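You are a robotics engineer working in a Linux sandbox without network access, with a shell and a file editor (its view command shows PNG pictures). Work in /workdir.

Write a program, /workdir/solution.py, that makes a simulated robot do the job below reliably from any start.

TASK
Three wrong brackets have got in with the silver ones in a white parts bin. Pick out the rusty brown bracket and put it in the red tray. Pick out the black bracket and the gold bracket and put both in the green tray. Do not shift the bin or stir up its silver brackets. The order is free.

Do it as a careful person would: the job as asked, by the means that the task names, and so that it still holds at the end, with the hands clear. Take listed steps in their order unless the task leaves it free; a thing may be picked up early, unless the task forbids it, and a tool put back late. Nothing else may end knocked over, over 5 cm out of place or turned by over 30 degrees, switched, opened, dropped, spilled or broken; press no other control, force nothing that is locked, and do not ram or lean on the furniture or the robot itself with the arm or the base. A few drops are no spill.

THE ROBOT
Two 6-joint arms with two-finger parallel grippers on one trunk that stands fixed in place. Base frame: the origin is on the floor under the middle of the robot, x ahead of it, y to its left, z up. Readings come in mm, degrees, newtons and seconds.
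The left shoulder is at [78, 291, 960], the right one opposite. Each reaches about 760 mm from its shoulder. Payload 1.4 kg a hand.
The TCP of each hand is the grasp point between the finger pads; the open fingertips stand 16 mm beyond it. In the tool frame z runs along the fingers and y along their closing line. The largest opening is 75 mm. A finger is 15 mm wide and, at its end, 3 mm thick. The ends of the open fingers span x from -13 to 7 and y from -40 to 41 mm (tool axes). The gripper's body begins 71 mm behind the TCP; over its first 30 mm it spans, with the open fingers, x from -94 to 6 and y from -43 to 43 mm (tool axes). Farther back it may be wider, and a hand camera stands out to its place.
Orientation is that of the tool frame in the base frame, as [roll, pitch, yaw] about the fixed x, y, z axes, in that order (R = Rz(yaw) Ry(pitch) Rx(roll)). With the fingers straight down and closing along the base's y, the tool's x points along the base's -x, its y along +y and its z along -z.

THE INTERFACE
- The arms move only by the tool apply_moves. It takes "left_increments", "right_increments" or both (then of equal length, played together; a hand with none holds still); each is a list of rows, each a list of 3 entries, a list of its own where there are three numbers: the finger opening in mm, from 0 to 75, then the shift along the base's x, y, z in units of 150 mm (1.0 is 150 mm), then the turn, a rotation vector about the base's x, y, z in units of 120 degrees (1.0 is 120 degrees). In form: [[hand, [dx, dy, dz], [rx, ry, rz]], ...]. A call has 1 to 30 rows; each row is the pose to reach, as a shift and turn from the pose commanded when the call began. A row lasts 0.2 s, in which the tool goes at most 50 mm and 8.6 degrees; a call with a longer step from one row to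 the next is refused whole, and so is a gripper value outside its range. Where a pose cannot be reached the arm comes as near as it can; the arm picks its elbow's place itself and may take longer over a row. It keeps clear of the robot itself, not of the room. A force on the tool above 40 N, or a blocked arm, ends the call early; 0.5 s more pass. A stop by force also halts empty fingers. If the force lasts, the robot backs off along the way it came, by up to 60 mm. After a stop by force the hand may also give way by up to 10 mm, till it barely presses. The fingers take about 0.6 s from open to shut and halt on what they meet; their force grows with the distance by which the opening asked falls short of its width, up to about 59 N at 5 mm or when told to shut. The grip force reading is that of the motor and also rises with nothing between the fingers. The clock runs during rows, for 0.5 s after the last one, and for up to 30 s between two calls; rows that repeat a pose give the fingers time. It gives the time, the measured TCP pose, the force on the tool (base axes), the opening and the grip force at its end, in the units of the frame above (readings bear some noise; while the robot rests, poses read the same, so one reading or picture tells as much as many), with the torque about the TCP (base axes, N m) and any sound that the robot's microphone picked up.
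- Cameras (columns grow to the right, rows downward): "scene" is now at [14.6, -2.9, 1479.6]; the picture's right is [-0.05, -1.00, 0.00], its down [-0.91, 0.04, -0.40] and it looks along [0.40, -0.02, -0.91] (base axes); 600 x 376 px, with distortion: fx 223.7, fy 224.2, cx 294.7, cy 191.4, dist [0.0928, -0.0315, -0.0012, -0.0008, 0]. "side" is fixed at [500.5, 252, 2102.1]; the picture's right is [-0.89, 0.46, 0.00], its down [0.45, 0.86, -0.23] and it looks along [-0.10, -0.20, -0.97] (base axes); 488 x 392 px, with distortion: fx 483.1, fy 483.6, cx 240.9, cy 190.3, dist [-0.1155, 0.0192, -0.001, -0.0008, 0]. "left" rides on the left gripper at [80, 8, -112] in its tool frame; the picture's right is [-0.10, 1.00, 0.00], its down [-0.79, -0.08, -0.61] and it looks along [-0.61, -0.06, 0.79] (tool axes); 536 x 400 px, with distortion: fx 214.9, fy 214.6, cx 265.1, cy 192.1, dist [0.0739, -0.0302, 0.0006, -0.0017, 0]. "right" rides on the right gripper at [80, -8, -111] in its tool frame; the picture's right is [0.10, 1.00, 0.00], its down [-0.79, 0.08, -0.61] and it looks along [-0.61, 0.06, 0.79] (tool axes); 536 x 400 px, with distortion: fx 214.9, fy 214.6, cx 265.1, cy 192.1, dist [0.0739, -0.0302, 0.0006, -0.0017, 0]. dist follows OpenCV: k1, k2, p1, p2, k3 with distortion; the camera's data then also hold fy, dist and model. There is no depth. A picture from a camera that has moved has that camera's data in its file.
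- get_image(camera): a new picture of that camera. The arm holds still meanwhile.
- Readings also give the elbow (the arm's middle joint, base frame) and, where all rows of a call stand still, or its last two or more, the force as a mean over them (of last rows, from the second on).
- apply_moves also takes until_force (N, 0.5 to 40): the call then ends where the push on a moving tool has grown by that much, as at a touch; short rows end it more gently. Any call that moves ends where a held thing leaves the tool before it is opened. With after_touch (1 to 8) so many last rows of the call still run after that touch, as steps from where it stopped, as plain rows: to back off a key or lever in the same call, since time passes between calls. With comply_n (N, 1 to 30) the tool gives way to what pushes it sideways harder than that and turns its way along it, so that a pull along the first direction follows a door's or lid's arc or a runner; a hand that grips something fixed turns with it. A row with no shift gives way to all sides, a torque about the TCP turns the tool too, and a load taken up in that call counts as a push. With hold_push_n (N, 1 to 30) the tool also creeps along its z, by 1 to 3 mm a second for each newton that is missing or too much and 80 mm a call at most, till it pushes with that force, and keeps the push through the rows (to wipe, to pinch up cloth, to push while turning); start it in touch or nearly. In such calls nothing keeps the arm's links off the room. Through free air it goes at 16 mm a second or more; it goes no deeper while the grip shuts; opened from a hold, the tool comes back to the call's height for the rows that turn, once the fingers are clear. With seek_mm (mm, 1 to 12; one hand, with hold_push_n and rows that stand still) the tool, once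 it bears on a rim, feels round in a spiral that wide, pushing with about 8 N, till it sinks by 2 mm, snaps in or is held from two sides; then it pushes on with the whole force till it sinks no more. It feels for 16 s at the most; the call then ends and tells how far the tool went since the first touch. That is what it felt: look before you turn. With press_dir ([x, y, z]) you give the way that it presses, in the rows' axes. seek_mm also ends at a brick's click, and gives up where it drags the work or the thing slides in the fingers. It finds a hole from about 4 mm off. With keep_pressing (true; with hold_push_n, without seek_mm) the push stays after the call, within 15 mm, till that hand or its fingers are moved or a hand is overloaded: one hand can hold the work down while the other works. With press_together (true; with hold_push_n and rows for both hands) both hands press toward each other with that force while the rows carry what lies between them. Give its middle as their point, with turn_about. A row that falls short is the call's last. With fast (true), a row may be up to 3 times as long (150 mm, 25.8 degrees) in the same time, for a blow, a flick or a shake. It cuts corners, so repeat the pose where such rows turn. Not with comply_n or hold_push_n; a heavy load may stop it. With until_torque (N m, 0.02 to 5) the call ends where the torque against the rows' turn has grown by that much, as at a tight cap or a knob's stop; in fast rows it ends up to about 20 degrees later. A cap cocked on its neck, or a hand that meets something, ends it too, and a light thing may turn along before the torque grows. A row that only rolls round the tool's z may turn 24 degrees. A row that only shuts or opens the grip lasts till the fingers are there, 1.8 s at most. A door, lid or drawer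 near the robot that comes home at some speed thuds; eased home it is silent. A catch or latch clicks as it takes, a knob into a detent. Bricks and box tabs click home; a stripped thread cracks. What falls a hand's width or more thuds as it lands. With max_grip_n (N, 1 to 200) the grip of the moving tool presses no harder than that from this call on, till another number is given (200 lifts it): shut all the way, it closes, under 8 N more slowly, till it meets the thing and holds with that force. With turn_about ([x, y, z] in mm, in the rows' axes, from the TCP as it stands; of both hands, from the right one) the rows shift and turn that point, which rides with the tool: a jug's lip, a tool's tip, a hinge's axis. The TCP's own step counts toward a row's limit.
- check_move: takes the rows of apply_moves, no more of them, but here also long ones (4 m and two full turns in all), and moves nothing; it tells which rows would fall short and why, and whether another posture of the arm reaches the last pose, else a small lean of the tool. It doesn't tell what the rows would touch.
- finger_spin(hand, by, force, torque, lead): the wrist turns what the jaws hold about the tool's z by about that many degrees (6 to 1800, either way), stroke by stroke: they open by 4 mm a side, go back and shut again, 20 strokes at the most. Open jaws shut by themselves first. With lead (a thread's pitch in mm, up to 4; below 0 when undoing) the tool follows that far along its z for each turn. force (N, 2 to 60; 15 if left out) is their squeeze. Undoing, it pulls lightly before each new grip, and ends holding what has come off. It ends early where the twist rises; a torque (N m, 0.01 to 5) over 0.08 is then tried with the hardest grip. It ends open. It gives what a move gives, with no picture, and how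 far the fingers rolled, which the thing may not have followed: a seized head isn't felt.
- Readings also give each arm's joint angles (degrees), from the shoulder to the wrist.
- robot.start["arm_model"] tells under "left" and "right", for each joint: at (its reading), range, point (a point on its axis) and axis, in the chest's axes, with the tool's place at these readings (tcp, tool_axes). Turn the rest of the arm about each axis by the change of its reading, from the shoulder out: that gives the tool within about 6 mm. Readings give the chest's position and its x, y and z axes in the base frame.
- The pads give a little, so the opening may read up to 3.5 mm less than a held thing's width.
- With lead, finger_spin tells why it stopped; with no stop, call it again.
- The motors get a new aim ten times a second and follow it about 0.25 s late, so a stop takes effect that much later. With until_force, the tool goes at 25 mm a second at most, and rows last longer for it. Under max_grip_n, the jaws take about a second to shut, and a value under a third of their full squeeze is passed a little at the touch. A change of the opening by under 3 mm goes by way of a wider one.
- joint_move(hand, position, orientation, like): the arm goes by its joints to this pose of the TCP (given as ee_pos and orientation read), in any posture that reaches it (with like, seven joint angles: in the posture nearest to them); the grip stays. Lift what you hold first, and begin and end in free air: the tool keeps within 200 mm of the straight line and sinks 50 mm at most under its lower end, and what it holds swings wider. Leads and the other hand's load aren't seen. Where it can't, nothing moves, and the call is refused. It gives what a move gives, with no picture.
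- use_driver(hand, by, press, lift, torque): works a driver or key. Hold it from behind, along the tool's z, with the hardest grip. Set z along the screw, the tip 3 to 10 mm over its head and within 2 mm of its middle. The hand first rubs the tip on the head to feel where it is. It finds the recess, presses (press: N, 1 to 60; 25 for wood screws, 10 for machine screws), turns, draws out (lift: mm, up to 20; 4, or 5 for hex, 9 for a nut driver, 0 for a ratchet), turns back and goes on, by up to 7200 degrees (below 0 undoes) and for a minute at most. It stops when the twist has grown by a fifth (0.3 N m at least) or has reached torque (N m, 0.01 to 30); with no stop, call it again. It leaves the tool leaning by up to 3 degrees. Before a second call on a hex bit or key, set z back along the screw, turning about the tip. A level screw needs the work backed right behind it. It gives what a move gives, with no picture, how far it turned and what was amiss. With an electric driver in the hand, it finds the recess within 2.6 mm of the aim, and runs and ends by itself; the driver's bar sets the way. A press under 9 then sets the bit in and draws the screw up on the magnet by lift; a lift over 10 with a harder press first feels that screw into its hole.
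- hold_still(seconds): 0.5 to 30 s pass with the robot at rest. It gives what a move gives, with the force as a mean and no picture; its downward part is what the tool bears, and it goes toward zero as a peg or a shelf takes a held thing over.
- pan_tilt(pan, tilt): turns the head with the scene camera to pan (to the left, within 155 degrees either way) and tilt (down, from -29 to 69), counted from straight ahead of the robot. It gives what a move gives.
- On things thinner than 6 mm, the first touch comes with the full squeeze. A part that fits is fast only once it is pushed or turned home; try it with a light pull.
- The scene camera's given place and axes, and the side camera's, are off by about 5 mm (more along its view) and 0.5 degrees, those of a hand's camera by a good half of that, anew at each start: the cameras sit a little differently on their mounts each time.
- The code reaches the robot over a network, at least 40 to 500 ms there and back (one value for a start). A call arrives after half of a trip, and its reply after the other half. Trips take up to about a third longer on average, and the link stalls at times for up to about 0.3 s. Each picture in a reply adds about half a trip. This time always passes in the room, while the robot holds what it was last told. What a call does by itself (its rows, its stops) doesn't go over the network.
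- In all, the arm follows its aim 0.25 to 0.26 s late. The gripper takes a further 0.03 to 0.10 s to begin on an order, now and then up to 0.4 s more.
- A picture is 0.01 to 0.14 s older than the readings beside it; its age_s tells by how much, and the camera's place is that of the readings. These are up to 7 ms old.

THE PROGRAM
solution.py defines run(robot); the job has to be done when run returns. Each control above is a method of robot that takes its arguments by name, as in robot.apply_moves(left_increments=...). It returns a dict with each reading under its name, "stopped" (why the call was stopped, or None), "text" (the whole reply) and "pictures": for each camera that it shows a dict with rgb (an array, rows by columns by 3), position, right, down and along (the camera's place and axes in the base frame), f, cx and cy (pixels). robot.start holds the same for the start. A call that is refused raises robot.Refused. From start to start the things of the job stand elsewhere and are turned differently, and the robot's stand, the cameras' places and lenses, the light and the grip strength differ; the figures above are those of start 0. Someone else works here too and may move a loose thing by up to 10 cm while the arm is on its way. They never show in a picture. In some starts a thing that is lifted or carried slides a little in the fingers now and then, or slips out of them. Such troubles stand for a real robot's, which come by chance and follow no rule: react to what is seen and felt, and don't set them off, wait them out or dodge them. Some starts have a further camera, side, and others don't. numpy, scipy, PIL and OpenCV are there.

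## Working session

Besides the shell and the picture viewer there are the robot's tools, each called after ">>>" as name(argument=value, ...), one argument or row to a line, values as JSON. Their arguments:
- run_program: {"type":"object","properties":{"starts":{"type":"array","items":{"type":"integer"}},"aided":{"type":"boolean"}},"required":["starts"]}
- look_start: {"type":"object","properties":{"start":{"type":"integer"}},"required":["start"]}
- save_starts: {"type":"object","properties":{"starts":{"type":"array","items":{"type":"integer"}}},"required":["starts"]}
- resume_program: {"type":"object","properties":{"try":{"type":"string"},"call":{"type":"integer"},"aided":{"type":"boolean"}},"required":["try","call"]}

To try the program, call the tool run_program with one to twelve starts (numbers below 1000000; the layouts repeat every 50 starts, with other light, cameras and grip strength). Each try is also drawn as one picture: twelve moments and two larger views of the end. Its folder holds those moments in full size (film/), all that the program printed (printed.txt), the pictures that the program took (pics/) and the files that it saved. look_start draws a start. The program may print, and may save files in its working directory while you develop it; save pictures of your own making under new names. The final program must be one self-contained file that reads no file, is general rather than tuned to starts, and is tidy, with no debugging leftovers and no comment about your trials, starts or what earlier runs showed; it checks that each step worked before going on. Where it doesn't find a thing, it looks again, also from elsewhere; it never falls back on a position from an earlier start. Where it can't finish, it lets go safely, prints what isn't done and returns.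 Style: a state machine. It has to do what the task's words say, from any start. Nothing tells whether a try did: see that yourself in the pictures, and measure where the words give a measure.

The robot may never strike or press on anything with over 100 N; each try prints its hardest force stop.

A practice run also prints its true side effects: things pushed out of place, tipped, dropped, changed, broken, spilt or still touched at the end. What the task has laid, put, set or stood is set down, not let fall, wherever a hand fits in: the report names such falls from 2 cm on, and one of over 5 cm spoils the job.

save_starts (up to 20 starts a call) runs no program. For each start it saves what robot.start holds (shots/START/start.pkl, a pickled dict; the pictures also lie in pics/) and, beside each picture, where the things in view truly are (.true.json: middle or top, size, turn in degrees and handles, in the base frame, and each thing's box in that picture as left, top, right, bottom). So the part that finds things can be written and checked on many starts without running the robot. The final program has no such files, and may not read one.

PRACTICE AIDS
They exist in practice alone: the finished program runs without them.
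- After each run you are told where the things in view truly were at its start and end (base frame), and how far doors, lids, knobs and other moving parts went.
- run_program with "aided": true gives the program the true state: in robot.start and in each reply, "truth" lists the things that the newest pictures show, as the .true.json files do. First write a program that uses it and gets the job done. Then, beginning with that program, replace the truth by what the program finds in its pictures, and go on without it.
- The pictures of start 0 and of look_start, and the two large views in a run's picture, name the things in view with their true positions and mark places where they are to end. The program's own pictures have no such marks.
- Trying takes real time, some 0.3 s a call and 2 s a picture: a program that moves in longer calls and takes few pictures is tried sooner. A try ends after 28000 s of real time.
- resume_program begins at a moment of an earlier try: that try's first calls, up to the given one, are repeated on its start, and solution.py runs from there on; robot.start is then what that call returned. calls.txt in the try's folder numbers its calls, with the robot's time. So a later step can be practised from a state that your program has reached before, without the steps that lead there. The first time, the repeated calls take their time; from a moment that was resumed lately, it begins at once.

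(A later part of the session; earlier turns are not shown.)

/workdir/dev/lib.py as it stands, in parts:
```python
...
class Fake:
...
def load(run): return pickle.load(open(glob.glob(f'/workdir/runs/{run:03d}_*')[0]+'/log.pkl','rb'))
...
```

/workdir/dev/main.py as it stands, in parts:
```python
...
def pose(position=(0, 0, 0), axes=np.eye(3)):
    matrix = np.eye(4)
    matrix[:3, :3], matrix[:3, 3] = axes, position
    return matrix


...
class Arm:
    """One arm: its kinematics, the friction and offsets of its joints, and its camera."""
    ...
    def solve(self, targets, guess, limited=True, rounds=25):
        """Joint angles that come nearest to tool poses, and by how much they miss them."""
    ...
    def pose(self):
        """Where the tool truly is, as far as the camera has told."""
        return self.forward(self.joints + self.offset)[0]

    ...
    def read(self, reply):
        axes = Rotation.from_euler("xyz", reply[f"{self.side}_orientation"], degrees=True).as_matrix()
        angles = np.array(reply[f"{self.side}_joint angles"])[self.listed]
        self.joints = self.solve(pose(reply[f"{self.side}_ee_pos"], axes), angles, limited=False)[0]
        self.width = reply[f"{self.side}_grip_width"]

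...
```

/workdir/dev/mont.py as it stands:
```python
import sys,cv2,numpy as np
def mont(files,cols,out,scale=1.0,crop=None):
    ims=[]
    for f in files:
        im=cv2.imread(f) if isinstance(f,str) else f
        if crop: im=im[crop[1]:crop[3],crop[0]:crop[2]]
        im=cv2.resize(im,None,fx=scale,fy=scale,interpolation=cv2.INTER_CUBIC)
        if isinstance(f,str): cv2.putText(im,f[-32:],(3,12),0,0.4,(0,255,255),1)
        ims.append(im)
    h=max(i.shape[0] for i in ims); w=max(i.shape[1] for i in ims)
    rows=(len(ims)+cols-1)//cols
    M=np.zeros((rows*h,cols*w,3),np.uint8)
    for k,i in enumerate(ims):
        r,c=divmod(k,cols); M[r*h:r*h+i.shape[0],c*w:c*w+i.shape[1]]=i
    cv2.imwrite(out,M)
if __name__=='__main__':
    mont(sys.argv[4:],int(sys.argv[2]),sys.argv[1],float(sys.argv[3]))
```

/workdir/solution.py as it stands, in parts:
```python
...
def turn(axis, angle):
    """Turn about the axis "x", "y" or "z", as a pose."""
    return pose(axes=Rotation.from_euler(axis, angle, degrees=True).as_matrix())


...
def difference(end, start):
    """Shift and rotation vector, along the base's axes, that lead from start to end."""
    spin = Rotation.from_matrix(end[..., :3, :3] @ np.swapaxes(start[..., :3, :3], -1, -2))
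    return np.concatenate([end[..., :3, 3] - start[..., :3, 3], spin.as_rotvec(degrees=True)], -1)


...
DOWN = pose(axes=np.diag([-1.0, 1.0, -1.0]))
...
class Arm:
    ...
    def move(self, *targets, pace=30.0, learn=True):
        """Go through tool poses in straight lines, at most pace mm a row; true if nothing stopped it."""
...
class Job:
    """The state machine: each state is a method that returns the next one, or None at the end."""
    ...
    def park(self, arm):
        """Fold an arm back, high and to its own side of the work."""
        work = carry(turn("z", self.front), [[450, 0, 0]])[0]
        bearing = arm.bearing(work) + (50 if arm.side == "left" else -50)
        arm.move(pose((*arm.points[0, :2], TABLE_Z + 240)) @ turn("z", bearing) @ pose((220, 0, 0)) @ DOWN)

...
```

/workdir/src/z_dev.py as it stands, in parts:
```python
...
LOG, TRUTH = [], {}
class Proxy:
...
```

View /workdir/view/a.png

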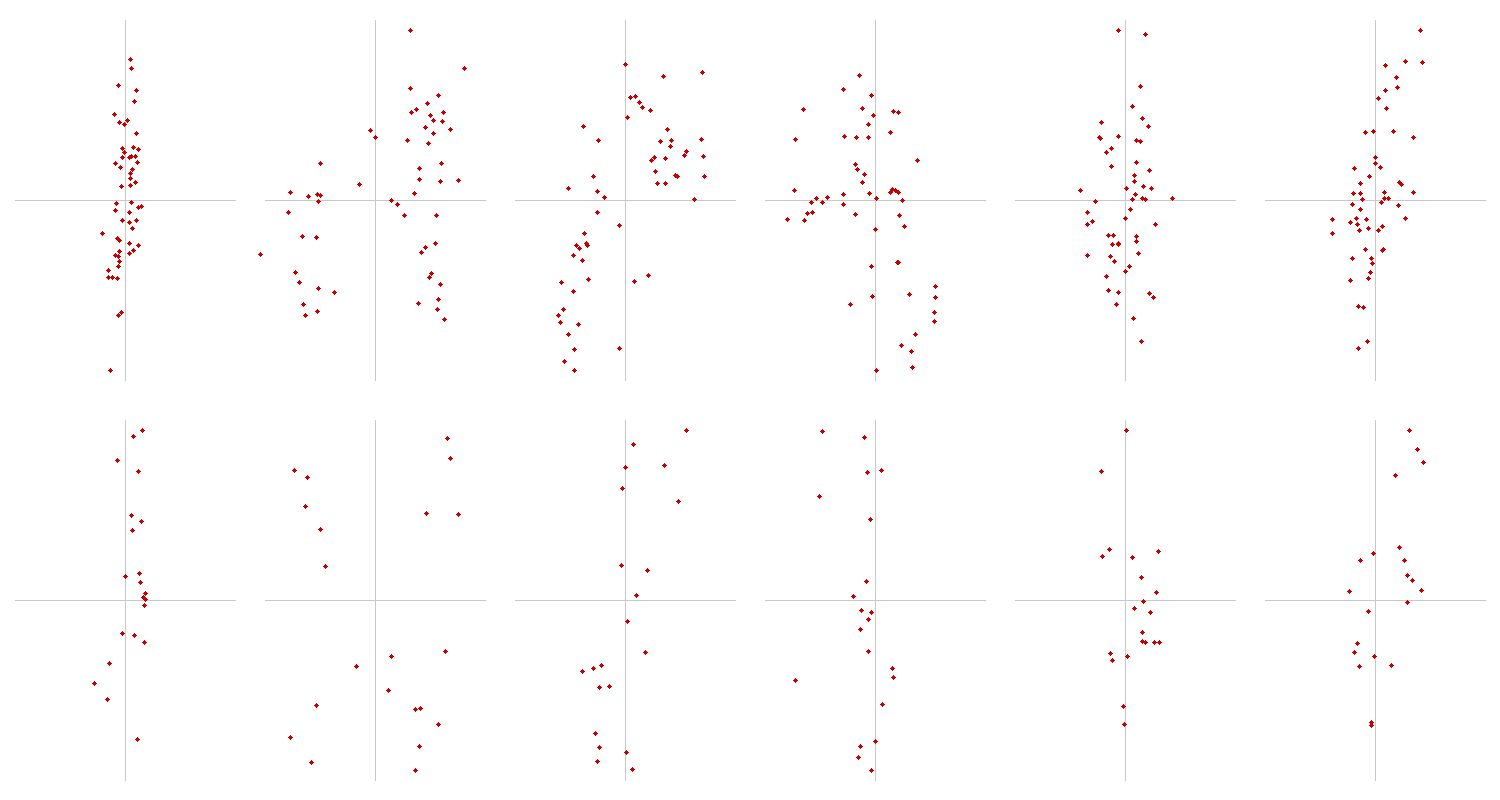

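```bash
cd /workdir/dev; cat > t10.py <<'EOF'
from lib import *
L=load(5); a=Arm(Fake(L[0]['r']),'left'); c=a.command.copy()
for i,e in enumerate(L):
    if e.get('h')!='left': continue
    p,R=e['cmd']['left']; qc=a.solve(pose(p,R.as_matrix()),c,limited=False)[0]; q0=a.joints.copy(); a.read(e['r'])
    print(i,p,'dcmd',qc-c,'dq',a.joints-q0,'lag',qc-a.joints); c=qc
EOF
python t10.py | head -100
```

```text
2 [330.00 120.00 980.00] dcmd [  8.54  -4.78  14.99 -26.31  11.18   6.98] dq [  8.26  -4.14  14.61 -26.02  10.71   6.54] lag [ 0.28 -0.63  0.38 -0.29  0.46  0.44]
3 [426.00  20.00 900.00] dcmd [  3.34  32.72 -26.31  -5.73   0.93   3.28] dq [  3.50  31.07 -25.17  -6.38   1.09   3.57] lag [ 0.12  1.02 -0.76  0.36  0.30  0.15]
5 [429.00  20.00 900.00] dcmd [-0.24  0.57 -0.93  0.30 -0.07 -0.23] dq [-0.16  0.81 -0.99  0.31  0.00 -0.03] lag [ 0.04  0.77 -0.69  0.35  0.24 -0.06]
6 [432.00  20.00 900.00] dcmd [-0.24  0.58 -0.95  0.32 -0.06 -0.23] dq [-0.10  0.57 -0.98  0.40  0.00  0.00] lag [-0.09  0.78 -0.66  0.27  0.17 -0.29]
7 [435.00  20.00 900.00] dcmd [-0.23  0.59 -0.97  0.33 -0.06 -0.23] dq [-0.11  0.54 -0.88  0.24  0.03 -0.13] lag [-0.22  0.83 -0.75  0.35  0.08 -0.39]
9 [438.00  20.00 900.00] dcmd [-0.23  0.60 -0.99  0.34 -0.06 -0.23] dq [-0.26  0.63 -1.01  0.35 -0.04 -0.15] lag [-0.19  0.80 -0.72  0.34  0.06 -0.47]
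10 [441.00  20.00 900.00] dcmd [-0.23  0.61 -1.01  0.35 -0.06 -0.22] dq [-0.20  0.77 -1.27  0.43  0.08 -0.20] lag [-0.22  0.63 -0.45  0.26 -0.08 -0.49]
11 [444.00  20.00 900.00] dcmd [-0.23  0.62 -1.03  0.37 -0.06 -0.22] dq [-0.22  0.42 -0.74  0.27 -0.06 -0.22] lag [-0.22  0.83 -0.75  0.35 -0.08 -0.49]
13 [441.00  20.00 900.00] dcmd [ 0.23 -0.61  1.01 -0.35  0.06  0.22] dq [ 0.10  0.01 -0.13  0.12 -0.00 -0.00] lag [-0.09  0.22  0.39 -0.11 -0.02 -0.26]
14 [438.00  20.00 900.00] dcmd [ 0.23 -0.61  1.01 -0.35  0.06  0.22] dq [ 0.09 -0.03  1.06 -0.04 -0.04  0.01] lag [ 0.04 -0.36  0.34 -0.42  0.09 -0.05]
15 [435.00  20.00 900.00] dcmd [ 0.23 -0.60  0.99 -0.34  0.06  0.23] dq [ 0.10 -0.14  1.31 -0.54  0.00  0.03] lag [ 0.18 -0.83  0.02 -0.22  0.15  0.14]
17 [432.00  20.00 900.00] dcmd [ 0.23 -0.59  0.97 -0.33  0.06  0.23] dq [ 0.25 -0.44  0.46 -0.12  0.04  0.22] lag [ 0.15 -0.98  0.52 -0.43  0.17  0.15]
18 [429.00  20.00 900.00] dcmd [ 0.24 -0.58  0.95 -0.32  0.06  0.23] dq [ 0.18 -0.48  0.89 -0.23  0.07  0.21] lag [ 0.21 -1.08  0.58 -0.52  0.16  0.17]
19 [426.00  20.00 900.00] dcmd [ 0.24 -0.57  0.93 -0.31  0.07  0.23] dq [ 0.29 -0.62  1.00 -0.40 -0.03  0.18] lag [ 0.16 -1.03  0.51 -0.43  0.26  0.23]
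21 [423.00  20.00 900.00] dcmd [ 0.24 -0.56  0.91 -0.30  0.07  0.24] dq [ 0.20 -0.72  0.97 -0.28 -0.03  0.18] lag [ 0.20 -0.88  0.45 -0.45  0.36  0.29]
22 [420.00  20.00 900.00] dcmd [ 0.24 -0.56  0.90 -0.29  0.07  0.24] dq [ 0.24 -0.46  0.93 -0.28  0.08  0.27] lag [ 0.20 -0.98  0.42 -0.45  0.34  0.26]
23 [417.00  20.00 900.00] dcmd [ 0.25 -0.55  0.88 -0.28  0.07  0.24] dq [ 0.30 -0.50  0.80 -0.25  0.08  0.30] lag [ 0.15 -1.04  0.50 -0.49  0.33  0.20]
25 [414.00  20.00 900.00] dcmd [ 0.25 -0.54  0.87 -0.27  0.07  0.24] dq [ 0.22 -0.60  0.71 -0.20  0.04  0.19] lag [ 0.17 -0.98  0.65 -0.56  0.36  0.26]
26 [411.00  20.00 900.00] dcmd [ 0.25 -0.54  0.85 -0.26  0.07  0.25] dq [ 0.24 -0.57  1.02 -0.23  0.10  0.37] lag [ 0.18 -0.94  0.49 -0.59  0.32  0.14]
27 [408.00  20.00 900.00] dcmd [ 0.25 -0.53  0.84 -0.25  0.07  0.25] dq [ 0.27 -0.51  0.80 -0.24  0.07  0.27] lag [ 0.16 -0.95  0.52 -0.61  0.32  0.12]
29 [411.00  20.00 900.00] dcmd [-0.25  0.52 -0.83  0.24 -0.07 -0.25] dq [-0.06 -0.01  0.09 -0.08 -0.01 -0.06] lag [-0.04 -0.42 -0.39 -0.28  0.27 -0.07]
30 [414.00  20.00 900.00] dcmd [-0.25  0.54 -0.85  0.26 -0.07 -0.25] dq [-0.17 -0.08 -0.86 -0.12 -0.02 -0.10] lag [-0.11  0.19 -0.38  0.10  0.22 -0.22]
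31 [417.00  20.00 900.00] dcmd [-0.25  0.54 -0.86  0.27 -0.07 -0.24] dq [-0.12  0.06 -0.79  0.10  0.01 -0.07] lag [-0.24  0.68 -0.46  0.27  0.14 -0.40]
33 [420.00  20.00 900.00] dcmd [-0.25  0.55 -0.88  0.28 -0.07 -0.24] dq [-0.32  0.55 -0.75  0.30 -0.04 -0.19] lag [-0.16  0.68 -0.58  0.26  0.12 -0.45]
34 [423.00  20.00 900.00] dcmd [-0.24  0.56 -0.90  0.29 -0.07 -0.24] dq [-0.26  0.67 -1.19  0.44  0.07 -0.26] lag [-0.15  0.56 -0.29  0.11 -0.02 -0.43]
35 [426.00  20.00 900.00] dcmd [-0.24  0.56 -0.91  0.30 -0.07 -0.24] dq [-0.25  0.50 -0.71  0.07 -0.01 -0.27] lag [-0.14  0.62 -0.50  0.33 -0.07 -0.40]
37 [426.00  23.00 900.00] dcmd [-0.30 -0.47  0.77 -0.36 -0.08 -0.29] dq [-0.24 -0.00 -0.11  0.12  0.01 -0.22] lag [-0.20  0.15  0.38 -0.14 -0.17 -0.48]
38 [426.00  26.00 900.00] dcmd [-0.30 -0.47  0.77 -0.36 -0.08 -0.30] dq [-0.33 -0.07  0.89 -0.36 -0.07 -0.40] lag [-0.17 -0.26  0.26 -0.15 -0.18 -0.38]
39 [426.00  29.00 900.00] dcmd [-0.31 -0.47  0.76 -0.36 -0.08 -0.30] dq [-0.30 -0.04  0.78 -0.25 -0.02 -0.27] lag [-0.18 -0.68  0.24 -0.25 -0.24 -0.41]
41 [426.00  32.00 900.00] dcmd [-0.31 -0.46  0.75 -0.35 -0.09 -0.30] dq [-0.28 -0.26  0.69 -0.28  0.03 -0.24] lag [-0.20 -0.88  0.30 -0.32 -0.35 -0.47]
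42 [426.00  35.00 900.00] dcmd [-0.31 -0.45  0.73 -0.34 -0.09 -0.31] dq [-0.38 -0.39  0.67 -0.31 -0.02 -0.36] lag [-0.13 -0.95  0.36 -0.35 -0.42 -0.41]
43 [426.00  38.00 900.00] dcmd [-0.31 -0.45  0.72 -0.33 -0.09 -0.31] dq [-0.28 -0.46  0.72 -0.34 -0.10 -0.38] lag [-0.16 -0.94  0.36 -0.34 -0.41 -0.34]
45 [426.00  35.00 900.00] dcmd [ 0.31  0.44 -0.71  0.33  0.09  0.31] dq [ 0.12  0.08 -0.12  0.13 -0.05  0.04] lag [ 0.03 -0.58 -0.23 -0.15 -0.27 -0.07]
46 [426.00  32.00 900.00] dcmd [ 0.31  0.45 -0.73  0.34  0.09  0.31] dq [ 0.24  0.01 -0.49 -0.04  0.14  0.21] lag [ 0.10 -0.13 -0.47  0.24 -0.32  0.02]
47 [426.00  29.00 900.00] dcmd [ 0.31  0.46 -0.75  0.35  0.09  0.30] dq [ 0.25 -0.01 -0.59  0.31 -0.06  0.17] lag [ 0.17  0.34 -0.63  0.28 -0.18  0.15]
49 [426.00  26.00 900.00] dcmd [ 0.31  0.47 -0.76  0.35  0.08  0.30] dq [ 0.32  0.10 -0.71  0.27  0.05  0.32] lag [ 0.15  0.71 -0.68  0.36 -0.14  0.13]
50 [426.00  23.00 900.00] dcmd [ 0.30  0.47 -0.77  0.36  0.08  0.30] dq [ 0.28  0.58 -0.92  0.57 -0.04  0.31] lag [ 0.17  0.61 -0.53  0.16 -0.02  0.12]
51 [426.00  20.00 900.00] dcmd [ 0.30  0.48 -0.79  0.37  0.08  0.30] dq [ 0.22  0.44 -0.82  0.23 -0.04  0.18] lag [ 0.25  0.65 -0.49  0.30  0.10  0.24]
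53 [426.00  17.00 900.00] dcmd [ 0.30  0.49 -0.80  0.38  0.08  0.29] dq [ 0.41  0.59 -0.95  0.51  0.03  0.32] lag [ 0.14  0.55 -0.35  0.17  0.16  0.21]
54 [426.00  14.00 900.00] dcmd [ 0.30  0.50 -0.82  0.38  0.08  0.29] dq [ 0.33  0.49 -0.74  0.25  0.01  0.31] lag [ 0.11  0.55 -0.43  0.30  0.23  0.19]
55 [426.00  11.00 900.00] dcmd [ 0.29  0.50 -0.83  0.39  0.08  0.29] dq [ 0.22  0.46 -0.75  0.41  0.00  0.23] lag [ 0.18  0.60 -0.51  0.29  0.30  0.25]
57 [426.00   8.00 900.00] dcmd [ 0.29  0.51 -0.85  0.40  0.08  0.29] dq [ 0.28  0.49 -0.95  0.47  0.03  0.36] lag [ 0.19  0.62 -0.42  0.21  0.36  0.18]
58 [426.00   5.00 900.00] dcmd [ 0.29  0.52 -0.87  0.41  0.08  0.28] dq [ 0.32  0.44 -0.71  0.34  0.09  0.32] lag [ 0.16  0.70 -0.58  0.29  0.35  0.14]
59 [426.00   2.00 900.00] dcmd [ 0.29  0.53 -0.89  0.42  0.08  0.28] dq [ 0.30  0.50 -0.98  0.53  0.06  0.20] lag [ 0.14  0.73 -0.48  0.18  0.37  0.23]
61 [426.00   5.00 900.00] dcmd [-0.29 -0.52  0.87 -0.40 -0.08 -0.28] dq [-0.09  0.04 -0.12  0.08  0.00  0.01] lag [-0.05  0.17  0.50 -0.31  0.29 -0.06]
62 [426.00   8.00 900.00] dcmd [-0.29 -0.52  0.87 -0.41 -0.08 -0.28] dq [-0.18 -0.03  0.97 -0.40  0.02 -0.06] lag [-0.16 -0.32  0.41 -0.32  0.20 -0.29]
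63 [426.00  11.00 900.00] dcmd [-0.29 -0.51  0.85 -0.40 -0.08 -0.29] dq [-0.17 -0.10  1.06 -0.44 -0.01 -0.15] lag [-0.27 -0.74  0.20 -0.28  0.12 -0.43]
65 [426.00  14.00 900.00] dcmd [-0.29 -0.50  0.84 -0.39 -0.08 -0.29] dq [-0.44 -0.20  0.42 -0.14 -0.07 -0.31] lag [-0.13 -1.04  0.62 -0.53  0.11 -0.42]
66 [426.00  17.00 900.00] dcmd [-0.30 -0.50  0.82 -0.39 -0.08 -0.29] dq [-0.23 -0.56  0.96 -0.39  0.02 -0.21] lag [-0.20 -0.98  0.47 -0.52  0.01 -0.50]
67 [426.00  20.00 900.00] dcmd [-0.30 -0.49  0.80 -0.38 -0.08 -0.29] dq [-0.22 -0.46  0.77 -0.44  0.00 -0.24] lag [-0.27 -1.01  0.51 -0.46 -0.07 -0.55]
69 [426.00  20.00 903.00] dcmd [-0.00 -0.09 -0.54  0.62 -0.00 -0.00] dq [-0.06 -0.06 -0.00  0.31 -0.00 -0.09] lag [-0.22 -1.04 -0.03 -0.15 -0.07 -0.46]
70 [426.00  20.00 906.00] dcmd [-0.00 -0.08 -0.56  0.64 -0.00 -0.00] dq [ 0.01 -0.17 -0.22  0.40  0.00  0.01] lag [-0.23 -0.95 -0.36  0.09 -0.07 -0.47]
71 [426.00  20.00 909.00] dcmd [-0.00 -0.07 -0.57  0.64 -0.00 -0.00] dq [-0.01 -0.16 -0.54  0.56 -0.02 -0.04] lag [-0.22 -0.85 -0.39  0.17 -0.05 -0.44]
73 [426.00  20.00 912.00] dcmd [-0.00 -0.06 -0.59  0.65 -0.00 -0.00] dq [-0.00  0.04 -0.78  0.73 -0.00 -0.00] lag [-0.22 -0.96 -0.20  0.09 -0.05 -0.43]
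74 [426.00  20.00 915.00] dcmd [-0.00 -0.05 -0.60  0.65 -0.00 -0.00] dq [-0.01 -0.05 -0.47  0.58  0.08  0.00] lag [-0.21 -0.96 -0.33  0.16 -0.13 -0.43]
75 [426.00  20.00 918.00] dcmd [-0.00 -0.04 -0.61  0.66 -0.00 -0.00] dq [-0.00 -0.06 -0.44  0.58 -0.06  0.02] lag [-0.21 -0.94 -0.51  0.24 -0.07 -0.45]
77 [426.00  20.00 915.00] dcmd [ 0.00  0.05  0.60 -0.64  0.00  0.00] dq [-0.01 -0.02  0.05 -0.18 -0.02 -0.04] lag [-0.20 -0.87  0.04 -0.23 -0.05 -0.41]
78 [426.00  20.00 912.00] dcmd [ 0.00  0.05  0.60 -0.65  0.00 -0.00] dq [-0.03  0.04  0.04 -0.43  0.04 -0.01] lag [-0.17 -0.86  0.60 -0.45 -0.09 -0.40]
79 [426.00  20.00 909.00] dcmd [-0.00  0.06  0.59 -0.65 -0.00 -0.00] dq [ 0.04 -0.02  0.57 -0.55  0.01  0.04] lag [-0.21 -0.79  0.61 -0.55 -0.10 -0.44]
81 [426.00  20.00 906.00] dcmd [-0.00  0.07  0.57 -0.64 -0.00 -0.00] dq [-0.01  0.09  0.51 -0.60 -0.00 -0.01] lag [-0.20 -0.81  0.68 -0.59 -0.10 -0.43]
82 [426.00  20.00 903.00] dcmd [-0.00  0.08  0.56 -0.64 -0.00 -0.00] dq [-0.02  0.04  0.62 -0.67 -0.00 -0.02] lag [-0.18 -0.78  0.62 -0.56 -0.09 -0.41]
83 [426.00  20.00 900.00] dcmd [-0.00  0.08  0.55 -0.63 -0.00 -0.00] dq [ 0.07 -0.06  0.57 -0.57  0.08  0.06] lag [-0.25 -0.63  0.60 -0.62 -0.17 -0.47]
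85 [426.00  20.00 897.00] dcmd [-0.00  0.09  0.54 -0.63 -0.00 -0.00] dq [-0.05 -0.01  0.71 -0.77 -0.09 -0.06] lag [-0.21 -0.53  0.43 -0.48 -0.08 -0.41]
86 [426.00  20.00 894.00] dcmd [-0.00  0.10  0.53 -0.62 -0.00 -0.00] dq [-0.01  0.01  0.60 -0.73  0.01  0.06] lag [-0.20 -0.43  0.35 -0.37 -0.09 -0.47]
87 [426.00  20.00 891.00] dcmd [-0.00  0.11  0.51 -0.62 -0.00 -0.00] dq [ 0.00  0.10  0.29 -0.53 -0.02 -0.03] lag [-0.20 -0.43  0.58 -0.46 -0.07 -0.45]
89 [426.00  20.00 888.00] dcmd [-0.00  0.11  0.50 -0.62 -0.00 -0.00] dq [ 0.05  0.02  0.48 -0.44  0.09  0.06] lag [-0.25 -0.34  0.60 -0.64 -0.16 -0.51]
90 [426.00  20.00 885.00] dcmd [-0.00  0.12  0.49 -0.61 -0.00 -0.00] dq [-0.08 -0.01  0.80 -0.87 -0.10 -0.09] lag [-0.17 -0.21  0.29 -0.39 -0.06 -0.42]
91 [426.00  20.00 882.00] dcmd [-0.00  0.13  0.48 -0.61 -0.00 -0.00] dq [ 0.04  0.06  0.24 -0.51  0.05 -0.01] lag [-0.21 -0.14  0.54 -0.49 -0.11 -0.41]
93 [426.00  20.00 885.00] dcmd [-0.00 -0.13 -0.47  0.60 -0.00 -0.00] dq [ 0.00 -0.09  0.13 -0.04  0.00  0.00] lag [-0.22 -0.18 -0.07  0.15 -0.11 -0.41]
94 [426.00  20.00 888.00] dcmd [-0.00 -0.12 -0.49  0.61 -0.00 -0.00] dq [ 0.01  0.04 -0.31  0.70  0.06  0.10] lag [-0.23 -0.35 -0.25  0.07 -0.17 -0.52]
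95 [426.00  20.00 891.00] dcmd [-0.00 -0.11 -0.50  0.62 -0.00 -0.00] dq [-0.02  0.02 -0.50  0.60 -0.01 -0.08] lag [-0.21 -0.47 -0.25  0.08 -0.16 -0.43]
97 [426.00  20.00 894.00] dcmd [-0.00 -0.11 -0.51  0.62 -0.00 -0.00] dq [-0.05 -0.05 -0.45  0.58 -0.07 -0.03] lag [-0.16 -0.53 -0.31  0.12 -0.09 -0.40]
98 [426.00  20.00 897.00] dcmd [-0.00 -0.10 -0.53  0.62 -0.00 -0.00] dq [ 0.01 -0.05 -0.47  0.59  0.08  0.02] lag [-0.17 -0.57 -0.37  0.16 -0.17 -0.42]
99 [426.00  20.00 900.00] dcmd [-0.00 -0.09 -0.54  0.63 -0.00 -0.00] dq [ 0.01  0.05 -0.74  0.74 -0.08 -0.08] lag [-0.17 -0.72 -0.17  0.05 -0.08 -0.34]
101 [400.00  20.00 900.00] dcmd [-0.32  3.35 -6.04 10.69 -6.15  0.98] dq [-0.16  1.90 -5.78 10.44 -5.85  0.31] lag [-0.33  0.73 -0.44  0.29 -0.39  0.33]
103 [440.00  20.00 900.00] dcmd [  1.59  -8.16  15.75 -23.60  12.53  -1.98] dq [  1.06  -6.43  14.67 -22.59  11.84  -1.39] lag [ 0.19 -0.99  0.64 -0.71  0.30 -0.25]
105 [470.00  20.00 920.00] dcmd [-1.29  1.02 -4.52 -1.29  2.27 -2.72] dq [-0.91 -0.22 -3.77 -1.54  2.13 -2.70] lag [-0.18  0.24 -0.12 -0.46  0.44 -0.27]
107 [430.00  40.00 900.00] dcmd [ -3.51   4.83  -7.11  16.02 -19.66 -28.26] dq [ -3.56   4.04  -6.16  14.83 -19.07 -28.23] lag [-0.13  1.02 -1.07  0.73 -0.15 -0.31]
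109 [430.00   0.00 900.00] dcmd [  5.70   8.26 -14.31  14.18  17.52  64.74] dq [  5.41   8.67 -14.95  14.59  17.08  64.12] lag [ 0.16  0.62 -0.43  0.32  0.29  0.32]
111 [440.00  20.00 940.00] dcmd [  1.74   2.84 -12.50   8.32   8.98 -25.80] dq [  1.81   3.15 -12.82   8.47   9.04 -25.16] lag [ 0.09  0.31 -0.11  0.17  0.22 -0.32]
113 [440.00  20.00 940.00] dcmd [ -8.60 -22.34  38.53 -36.92 -27.05 -13.46] dq [ -8.30 -21.29  38.12 -36.39 -26.51 -13.44] lag [-0.20 -0.74  0.29 -0.36 -0.32 -0.34]
115 [400.00 250.00 870.00] dcmd [-25.93  -6.34  21.89   3.45   0.62 -22.51] dq [-26.16  -7.05  22.13   3.08   0.13 -22.68] lag [ 0.03 -0.04  0.05  0.00  0.17 -0.17]
117 [400.00 250.00 900.00] dcmd [  3.72 -11.98   9.21  -6.50  14.96  31.06] dq [  3.50 -11.42   8.99  -6.38  14.71  30.25] lag [ 0.24 -0.60  0.27 -0.12  0.41  0.64]
119 [380.00 120.00 900.00] dcmd [ 16.55  14.82 -20.40  15.94 -11.62 -11.03] dq [ 16.62  13.31 -19.43  15.42 -11.04 -10.03] lag [ 0.18  0.90 -0.71  0.39 -0.17 -0.36]
121 [380.00 120.00 900.00] dcmd [0.00 0.00 0.00 0.00 0.00 0.00] dq [-0.03 -0.00  0.00 -0.00 -0.01 -0.03] lag [ 0.21  0.90 -0.71  0.40 -0.17 -0.33]
123 [380.00 120.00 900.00] dcmd [0.00 0.00 0.00 0.00 0.00 0.00] dq [ 0.07  0.07 -0.00 -0.07 -0.00 -0.03] lag [ 0.14  0.83 -0.71  0.47 -0.16 -0.30]
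125 [380.00 120.00 900.00] dcmd [0.00 0.00 0.00 0.00 0.00 0.00] dq [-0.04  0.02 -0.03  0.00 -0.02 -0.14] lag [ 0.18  0.81 -0.67  0.46 -0.14 -0.16]
```

```bash
cd /workdir; cat src/[a-y]_*.py > solution.py; echo "STUB=False" >> solution.py; cat src/z_dev.py >> solution.py; cat >> solution.py <<'EOF'

def run(robot):
    job = Job(Proxy(robot)); a = job.arms[0]; job.park(job.arms[1])
    a.opening = 23
    a.move(pose((424, 20, 900)) @ turn("y", -20) @ DOWN)
    def nudge(step, n):
        print("step", step)
        for _ in range(n):
            before = a.pose; q = a.joints.copy()
            r = job.robot.apply_moves(left_increments=[[23, (np.array(step[:3]) / 150).tolist(), (np.array(step[3:]) / 120).tolist()]] * 2)
            a.read(r); print("  ", difference(a.pose, before), a.joints - q, r["left_joint angles"])
    nudge([0, 0, 0, 0, 0, 0], 3)
    nudge([0, 0, -6, 0, 0, 0], 2)
    nudge([0, 0, -0.4, 0, 0, 0], 20)
    nudge([0, -6, 0, 0, 0, 0], 2)
    nudge([0, -0.4, 0, 0, 0, 0], 20)
    nudge([0, 0, 0, 0, 2, 0], 2)
    nudge([0, 0, 0, 0, 0.12, 0], 14)
    pickle.dump(LOG, open("log.pkl", "wb"))
EOF
```

```text
(no output)
```

>>> run_program(
  starts=[0],
  aided=true,
)

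```text
start 0: the program ran to its end; ended at 70 s after 65 calls; force stops 0; side effects: none; picture: runs/008_start0/film.png
truly, at the start (base frame, mm): black bracket middle [426.0, 20.0, 824.0], turned 0.0 degrees; pass tray middle [391.0, 257.0, 794.0], turned 125.0 degrees; yellow zinc bracket middle [426.0, -7.0, 824.0], turned 0.0 degrees; rusty bracket middle [426.0, 47.0, 824.0], turned 0.0 degrees; reject tray middle [428.0, -223.0, 794.0], turned 8.0 degrees; steel bracket middle [474.0, -19.0, 826.0], turned -13.0 degrees; steel bracket middle [473.0, -2.0, 829.0], turned 153.0 degrees; steel bracket middle [472.0, 1.0, 829.0], turned 153.0 degrees; steel bracket middle [474.0, 57.0, 824.0], turned -179.0 degrees; white parts bin middle [450.0, 20.0, 813.0], turned -90.0 degrees; steel bracket middle [475.0, 12.0, 827.0], turned 165.0 degrees; steel bracket middle [478.0, 41.0, 824.0], turned 177.0 degrees; steel bracket middle [492.0, 3.0, 831.0], turned 85.0 degrees; steel bracket middle [485.0, 26.0, 826.0], turned -93.0 degrees; steel bracket middle [621.0, 274.0, 784.0], turned -26.0 degrees; steel bracket middle [621.0, 340.0, 783.0], turned 8.0 degrees
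truly, at the end (base frame, mm): black bracket middle [426.0, 20.0, 824.0], turned 0.0 degrees; pass tray middle [391.0, 257.0, 794.0], turned 125.0 degrees; yellow zinc bracket middle [426.0, -7.0, 824.0], turned 0.0 degrees; rusty bracket middle [426.0, 47.0, 824.0], turned 0.0 degrees; reject tray middle [428.0, -223.0, 794.0], turned 8.0 degrees; steel bracket middle [472.0, 1.0, 829.0], turned 153.0 degrees; steel bracket middle [467.0, 12.0, 824.0], turned 117.0 degrees; steel bracket middle [473.0, -2.0, 829.0], turned 153.0 degrees; steel bracket middle [475.0, 12.0, 827.0], turned 165.0 degrees; steel bracket middle [474.0, -19.0, 826.0], turned -13.0 degrees; white parts bin middle [450.0, 20.0, 813.0], turned -90.0 degrees; steel bracket middle [492.0, 3.0, 831.0], turned 85.0 degrees; steel bracket middle [485.0, 26.0, 826.0], turned -93.0 degrees; steel bracket middle [478.0, 41.0, 824.0], turned 177.0 degrees; steel bracket middle [474.0, 57.0, 824.0], turned -179.0 degrees; steel bracket middle [675.0, 200.0, 784.0], turned -85.0 degrees
, 40.1, 0.0, 72.6, 51.2, 102.6, 38.7]
   [-0.00  0.00 -0.10 -0.00  0.10 -0.00] [-0.02  0.08 -0.12  0.11 -0.07 -0.01] [40.5, 40.2, 0.0, 72.6, 51.2, 102.6, 38.7]
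   [-0.40 -0.70 -1.10 -0.00  0.00 -0.00] [ 0.10  0.09  0.10 -0.17  0.03  0.10] [40.6, 40.4, 0.0, 72.5, 51.2, 102.6, 38.8]
   [ 0.00 -0.60  1.40  0.00  0.00  0.00] [ 0.06  0.05 -0.41  0.37  0.02  0.06] [40.6, 40.4, 0.0, 72.2, 51.4, 102.6, 38.9]
   [-0.00 -0.10 -0.00 -0.00 -0.00 -0.00] [ 0.01  0.02 -0.03  0.01  0.00  0.01] [40.6, 40.4, 0.0, 72.2, 51.4, 102.6, 38.9]
step [0, 0, 0, 0, 2, 0]
   [ 0.20 -0.70 -0.50  0.47  1.60  0.17] [-0.20  1.81 -3.18  2.92 -0.67  0.15] [40.4, 42.2, 0.0, 69.0, 54.4, 101.9, 39.0]
   [-1.40 -0.20 -0.80 -0.10  1.80 -0.03] [-0.33  1.23 -2.08  2.15 -1.29 -0.05] [40.1, 43.4, 0.0, 66.9, 56.5, 100.7, 38.9]
step [0, 0, 0, 0, 0.12, 0]
   [ 0.10  0.00 -0.00 -0.00 -0.00 -0.00] [-0.01  0.02 -0.03  0.01 -0.00 -0.01] [40.1, 43.4, 0.0, 66.9, 56.5, 100.7, 38.9]
   [ 1.00 -1.00  0.50  0.29  0.40 -0.01] [ 0.00  0.93 -1.77  1.33 -0.04 -0.00] [40.1, 44.3, 0.0, 65.1, 57.8, 100.7, 38.9]
   [ 0.00 -0.00 -0.10  0.00  0.00  0.00] [ 0.00  0.01  0.01 -0.02  0.00  0.00] [40.1, 44.4, 0.0, 65.1, 57.8, 100.7, 38.9]
   [0.00 0.00 0.00 0.00 0.00 0.00] [0.00 0.00 0.00 0.00 0.00 0.00] [40.1, 44.4, 0.0, 65.1, 57.8, 100.7, 38.9]
   [ 0.10  0.00 -0.00 -0.00 -0.00 -0.00] [-0.01  0.02 -0.03  0.01 -0.00 -0.01] [40.1, 44.4, 0.0, 65.1, 57.8, 100.7, 38.9]
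   [-0.00  0.30  0.50 -0.10  0.40  0.07] [-0.15  0.22 -0.51  0.54 -0.34 -0.00] [39.9, 44.6, 0.0, 64.6, 58.3, 100.3, 38.9]
   [ 0.10  0.00 -0.00 -0.00 -0.00 -0.00] [-0.01  0.02 -0.03  0.01 -0.00 -0.01] [39.9, 44.6, 0.0, 64.6, 58.3, 100.3, 38.9]
   [0.00 0.00 0.00 0.00 0.00 0.00] [0.00 0.00 0.00 0.00 0.00 0.00] [39.9, 44.6, 0.0, 64.6, 58.3, 100.3, 38.9]
   [ 0.10  0.00 -0.00 -0.00 -0.00 -0.00] [-0.01  0.02 -0.03  0.01 -0.00 -0.01] [39.9, 44.6, 0.0, 64.6, 58.3, 100.3, 38.9]
   [ 0.00  0.70 -0.50 -0.19  0.40  0.15] [-0.21  0.11 -0.09  0.17 -0.41  0.02] [39.7, 44.8, 0.0, 64.3, 58.6, 99.9, 38.9]
   [ 0.10 -0.00  0.00  0.00  0.00 -0.00] [-0.01  0.03 -0.05  0.03 -0.00 -0.01] [39.7, 44.8, 0.0, 64.3, 58.6, 99.9, 38.9]
   [-0.20  0.20  0.10  0.09 -0.00  0.03] [ 0.02 -0.01 -0.00  0.08  0.08  0.03] [39.7, 44.8, 0.0, 64.3, 58.7, 99.9, 38.9]
   [ 0.50 -0.70  0.30  0.19  0.40 -0.05] [-0.01  0.74 -1.39  1.07 -0.12 -0.04] [39.7, 45.6, 0.0, 62.8, 59.9, 99.9, 38.9]
   [-0.00  0.10 -0.10  0.10 -0.00  0.03] [ 0.02  0.06 -0.09  0.09  0.08  0.03] [39.7, 45.6, 0.0, 62.8, 59.9, 99.9, 38.9]
```

```bash
cd /workdir; cat runs/008_start0/printed.txt
```

```text
step [0, 0, 0, 0, 0, 0]
   [-0.10 -0.10 -0.30 -0.00 -0.00  0.00] [ 0.02  0.00  0.07 -0.07  0.01  0.02] [38.9, 36.6, 0.0, 73.9, 53.3, 102.5, 37.3]
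   [0.00 0.00 0.00 0.00 0.00 0.00] [0.00 0.00 0.00 0.00 0.00 0.00] [38.9, 36.6, 0.0, 73.9, 53.3, 102.5, 37.3]
   [0.00 0.00 0.00 0.00 0.00 0.00] [0.00 0.00 0.00 0.00 0.00 0.00] [38.9, 36.6, 0.0, 73.9, 53.3, 102.5, 37.3]
step [0, 0, -6, 0, 0, 0]
   [ 0.80 -0.50 -3.70 -0.18 -0.20  0.03] [-0.02  0.08  0.76 -1.10 -0.02  0.01] [38.9, 36.7, 0.0, 74.7, 52.1, 102.5, 37.3]
   [ 0.50 -0.40 -5.90 -0.10 -0.10 -0.03] [-0.00  0.22  1.02 -1.39 -0.02 -0.04] [38.9, 36.9, 0.0, 75.7, 50.8, 102.5, 37.3]
step [0, 0, -0.4, 0, 0, 0]
   [-0.10 -0.00  0.10  0.00  0.00  0.00] [ 0.01 -0.02  0.01  0.01  0.00  0.01] [38.9, 36.9, 0.0, 75.7, 50.8, 102.5, 37.4]
   [ 0.00 -0.00 -0.10  0.00  0.00  0.00] [ 0.00  0.00  0.02 -0.02  0.00  0.00] [38.9, 36.9, 0.0, 75.7, 50.8, 102.5, 37.4]
   [ 0.10  0.40 -1.00  0.09  0.10  0.03] [-0.04  0.13 -0.01  0.01  0.01 -0.01] [38.9, 36.9, 0.0, 75.9, 50.7, 102.5, 37.3]
   [-0.10  0.10 -0.10  0.00  0.00  0.00] [-0.00 -0.03  0.07 -0.04 -0.00 -0.00] [38.9, 36.9, 0.0, 75.9, 50.7, 102.5, 37.3]
   [ 0.00  0.10 -1.10 -0.00 -0.00 -0.00] [-0.01  0.03  0.21 -0.24 -0.00 -0.01] [38.8, 36.9, 0.0, 76.1, 50.4, 102.5, 37.3]
   [-0.10 -0.00  0.00  0.00  0.00  0.00] [ 0.01 -0.02  0.03 -0.01  0.00  0.01] [38.8, 36.9, 0.0, 76.1, 50.4, 102.5, 37.3]
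   [-0.20 -0.30 -0.10 -0.00 -0.00  0.00] [ 0.05  0.01  0.00 -0.01  0.01  0.05] [38.9, 36.9, 0.0, 76.2, 50.4, 102.5, 37.4]
   [-0.10 -0.00 -0.10  0.00  0.00  0.00] [ 0.01 -0.01  0.04 -0.02  0.00  0.01] [38.9, 37.0, 0.0, 76.2, 50.4, 102.5, 37.4]
   [ 0.30 -0.40 -1.40  0.00  0.00  0.00] [ 0.02  0.18  0.03 -0.20  0.00  0.02] [38.9, 37.1, 0.0, 76.2, 50.3, 102.5, 37.4]
   [-0.00  0.10 -0.10  0.09  0.09 -0.06] [-0.01  0.11 -0.17  0.18 -0.01 -0.07] [38.9, 37.2, 0.0, 76.2, 50.3, 102.5, 37.4]
   [-0.20  0.60 -1.40  0.00  0.00  0.10] [-0.04 -0.06  0.42 -0.34  0.02  0.06] [38.9, 37.2, 0.0, 76.5, 50.0, 102.5, 37.4]
   [-0.20 -0.20  0.00  0.00 -0.00 -0.10] [ 0.03 -0.01  0.02 -0.02 -0.02 -0.06] [38.9, 37.2, 0.0, 76.5, 50.0, 102.6, 37.4]
   [0.00 0.00 0.00 0.00 0.00 0.00] [0.00 0.00 0.00 0.00 0.00 0.00] [38.9, 37.2, 0.0, 76.5, 50.0, 102.6, 37.4]
   [ 0.70 -0.70 -0.40 -0.19 -0.20  0.03] [ 0.01 -0.02  0.15 -0.41 -0.01  0.04] [38.9, 37.2, 0.0, 76.5, 49.7, 102.5, 37.4]
   [ 0.10  0.20 -0.10  0.09  0.00  0.04] [ 0.00  0.06 -0.07  0.08  0.08  0.01] [38.9, 37.2, 0.0, 76.6, 49.7, 102.6, 37.4]
   [-0.10  0.10 -0.10 -0.00  0.10 -0.00] [-0.03  0.04 -0.06  0.09 -0.07 -0.01] [38.9, 37.2, 0.0, 76.6, 49.7, 102.6, 37.4]
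   [ 0.00 -0.10 -0.90 -0.09 -0.10 -0.03] [ 0.01 -0.08  0.36 -0.42 -0.02 -0.03] [38.9, 37.2, 0.0, 76.7, 49.5, 102.6, 37.4]
   [-0.00  0.00 -0.10 -0.00 -0.00 -0.00] [-0.00  0.00  0.02 -0.02 -0.00 -0.00] [38.9, 37.2, 0.0, 76.8, 49.5, 102.6, 37.4]
   [-0.10  0.10  0.00  0.00  0.00  0.00] [-0.00 -0.03  0.06 -0.02 -0.00 -0.00] [38.9, 37.2, 0.0, 76.8, 49.5, 102.6, 37.4]
   [ 0.30  0.10 -0.70  0.00  0.00  0.00] [-0.03  0.08  0.04 -0.11 -0.01 -0.03] [38.9, 37.2, 0.0, 76.9, 49.3, 102.6, 37.4]
step [0, -6, 0, 0, 0, 0]
   [-1.20 -3.10 -4.50  0.27  0.40 -0.10] [ 0.39  0.93 -0.58  0.19  0.05  0.29] [39.2, 38.2, 0.0, 76.3, 49.5, 102.6, 37.6]
   [ 0.00 -7.60  1.60 -0.37 -0.10 -0.14] [ 0.65  0.82 -1.70  0.70 -0.07  0.57] [39.9, 39.0, 0.0, 74.7, 50.1, 102.6, 38.2]
step [0, -0.4, 0, 0, 0, 0]
   [ 0.30 -0.50  0.20  0.09 -0.00  0.03] [ 0.05  0.19 -0.37  0.25  0.09  0.06] [39.9, 39.1, 0.0, 74.4, 50.3, 102.6, 38.2]
   [0.00 0.00 0.00 0.00 0.00 0.00] [0.00 0.00 0.00 0.00 0.00 0.00] [39.9, 39.1, 0.0, 74.4, 50.3, 102.6, 38.2]
   [ 0.30 -0.50  0.10  0.00  0.00 -0.00] [ 0.02  0.13 -0.25  0.12  0.01  0.02] [39.9, 39.3, 0.0, 74.1, 50.4, 102.6, 38.2]
   [ 0.10 -0.10 -0.00 -0.00 -0.00 -0.00] [ 0.00  0.03 -0.05  0.02  0.00  0.00] [39.9, 39.3, 0.0, 74.1, 50.4, 102.6, 38.2]
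   [0.00 0.00 0.00 0.00 0.00 0.00] [0.00 0.00 0.00 0.00 0.00 0.00] [39.9, 39.3, 0.0, 74.1, 50.4, 102.6, 38.2]
   [ 0.00 -1.20 -1.00  0.00  0.00  0.00] [ 0.12  0.25 -0.19 -0.03  0.03  0.12] [40.1, 39.6, 0.0, 73.8, 50.5, 102.6, 38.4]
   [-0.00 -0.10 -0.00 -0.00 -0.00 -0.00] [ 0.01  0.02 -0.03  0.01  0.00  0.01] [40.1, 39.6, 0.0, 73.8, 50.5, 102.6, 38.4]
   [-0.30 -0.80  0.20 -0.09  0.00 -0.04] [ 0.07  0.00 -0.05 -0.00 -0.06  0.06] [40.2, 39.6, 0.0, 73.7, 50.5, 102.6, 38.4]
   [ 0.10 -0.20  0.10  0.09  0.10  0.03] [ 0.01  0.18 -0.35  0.31  0.02  0.05] [40.2, 39.7, 0.0, 73.5, 50.7, 102.6, 38.5]
   [-0.00 -0.10 -0.00 -0.00 -0.00 -0.00] [ 0.01  0.02 -0.03  0.01  0.00  0.01] [40.2, 39.7, 0.0, 73.5, 50.7, 102.6, 38.5]
   [ 0.10 -1.40  0.30 -0.09  0.00 -0.03] [ 0.10  0.18 -0.36  0.14 -0.05  0.08] [40.3, 39.9, 0.0, 73.1, 50.9, 102.6, 38.6]
   [ 0.10 -0.10 -0.00  0.00  0.00  0.00] [ 0.00  0.04 -0.06  0.03  0.00  0.00] [40.3, 40.0, 0.0, 73.0, 50.9, 102.6, 38.6]
   [0.00 0.00 0.00 0.00 0.00 0.00] [0.00 0.00 0.00 0.00 0.00 0.00] [40.3, 40.0, 0.0, 73.0, 50.9, 102.6, 38.6]
   [-0.10 -0.50  0.20  0.00  0.00 -0.00] [ 0.06  0.06 -0.14  0.10  0.01  0.05] [40.3, 40.0, 0.0, 72.8, 51.0, 102.6, 38.6]
   [ 0.00 -0.00  0.10  0.00  0.00  0.00] [ 0.00 -0.00 -0.02  0.02  0.00  0.00] [40.4, 40.1, 0.0, 72.8, 51.0, 102.6, 38.6]
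   [-0.20 -1.20  0.30  0.00 -0.10 -0.10] [ 0.15  0.07 -0.17  0.04  0.08  0.03] [40.5, 40.1, 0.0, 72.6, 51.2, 102.6, 38.7]
   [-0.00  0.00 -0.10 -0.00  0.10 -0.00] [-0.02  0.08 -0.12  0.11 -0.07 -0.01] [40.5, 40.2, 0.0, 72.6, 51.2, 102.6, 38.7]
   [-0.40 -0.70 -1.10 -0.00  0.00 -0.00] [ 0.10  0.09  0.10 -0.17  0.03  0.10] [40.6, 40.4, 0.0, 72.5, 51.2, 102.6, 38.8]
   [ 0.00 -0.60  1.40  0.00  0.00  0.00] [ 0.06  0.05 -0.41  0.37  0.02  0.06] [40.6, 40.4, 0.0, 72.2, 51.4, 102.6, 38.9]
   [-0.00 -0.10 -0.00 -0.00 -0.00 -0.00] [ 0.01  0.02 -0.03  0.01  0.00  0.01] [40.6, 40.4, 0.0, 72.2, 51.4, 102.6, 38.9]
step [0, 0, 0, 0, 2, 0]
   [ 0.20 -0.70 -0.50  0.47  1.60  0.17] [-0.20  1.81 -3.18  2.92 -0.67  0.15] [40.4, 42.2, 0.0, 69.0, 54.4, 101.9, 39.0]
   [-1.40 -0.20 -0.80 -0.10  1.80 -0.03] [-0.33  1.23 -2.08  2.15 -1.29 -0.05] [40.1, 43.4, 0.0, 66.9, 56.5, 100.7, 38.9]
step [0, 0, 0, 0, 0.12, 0]
   [ 0.10  0.00 -0.00 -0.00 -0.00 -0.00] [-0.01  0.02 -0.03  0.01 -0.00 -0.01] [40.1, 43.4, 0.0, 66.9, 56.5, 100.7, 38.9]
   [ 1.00 -1.00  0.50  0.29  0.40 -0.01] [ 0.00  0.93 -1.77  1.33 -0.04 -0.00] [40.1, 44.3, 0.0, 65.1, 57.8, 100.7, 38.9]
   [ 0.00 -0.00 -0.10  0.00  0.00  0.00] [ 0.00  0.01  0.01 -0.02  0.00  0.00] [40.1, 44.4, 0.0, 65.1, 57.8, 100.7, 38.9]
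   [0.00 0.00 0.00 0.00 0.00 0.00] [0.00 0.00 0.00 0.00 0.00 0.00] [40.1, 44.4, 0.0, 65.1, 57.8, 100.7, 38.9]
   [ 0.10  0.00 -0.00 -0.00 -0.00 -0.00] [-0.01  0.02 -0.03  0.01 -0.00 -0.01] [40.1, 44.4, 0.0, 65.1, 57.8, 100.7, 38.9]
   [-0.00  0.30  0.50 -0.10  0.40  0.07] [-0.15  0.22 -0.51  0.54 -0.34 -0.00] [39.9, 44.6, 0.0, 64.6, 58.3, 100.3, 38.9]
   [ 0.10  0.00 -0.00 -0.00 -0.00 -0.00] [-0.01  0.02 -0.03  0.01 -0.00 -0.01] [39.9, 44.6, 0.0, 64.6, 58.3, 100.3, 38.9]
   [0.00 0.00 0.00 0.00 0.00 0.00] [0.00 0.00 0.00 0.00 0.00 0.00] [39.9, 44.6, 0.0, 64.6, 58.3, 100.3, 38.9]
   [ 0.10  0.00 -0.00 -0.00 -0.00 -0.00] [-0.01  0.02 -0.03  0.01 -0.00 -0.01] [39.9, 44.6, 0.0, 64.6, 58.3, 100.3, 38.9]
   [ 0.00  0.70 -0.50 -0.19  0.40  0.15] [-0.21  0.11 -0.09  0.17 -0.41  0.02] [39.7, 44.8, 0.0, 64.3, 58.6, 99.9, 38.9]
   [ 0.10 -0.00  0.00  0.00  0.00 -0.00] [-0.01  0.03 -0.05  0.03 -0.00 -0.01] [39.7, 44.8, 0.0, 64.3, 58.6, 99.9, 38.9]
   [-0.20  0.20  0.10  0.09 -0.00  0.03] [ 0.02 -0.01 -0.00  0.08  0.08  0.03] [39.7, 44.8, 0.0, 64.3, 58.7, 99.9, 38.9]
   [ 0.50 -0.70  0.30  0.19  0.40 -0.05] [-0.01  0.74 -1.39  1.07 -0.12 -0.04] [39.7, 45.6, 0.0, 62.8, 59.9, 99.9, 38.9]
   [-0.00  0.10 -0.10  0.10 -0.00  0.03] [ 0.02  0.06 -0.09  0.09  0.08  0.03] [39.7, 45.6, 0.0, 62.8, 59.9, 99.9, 38.9]
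```

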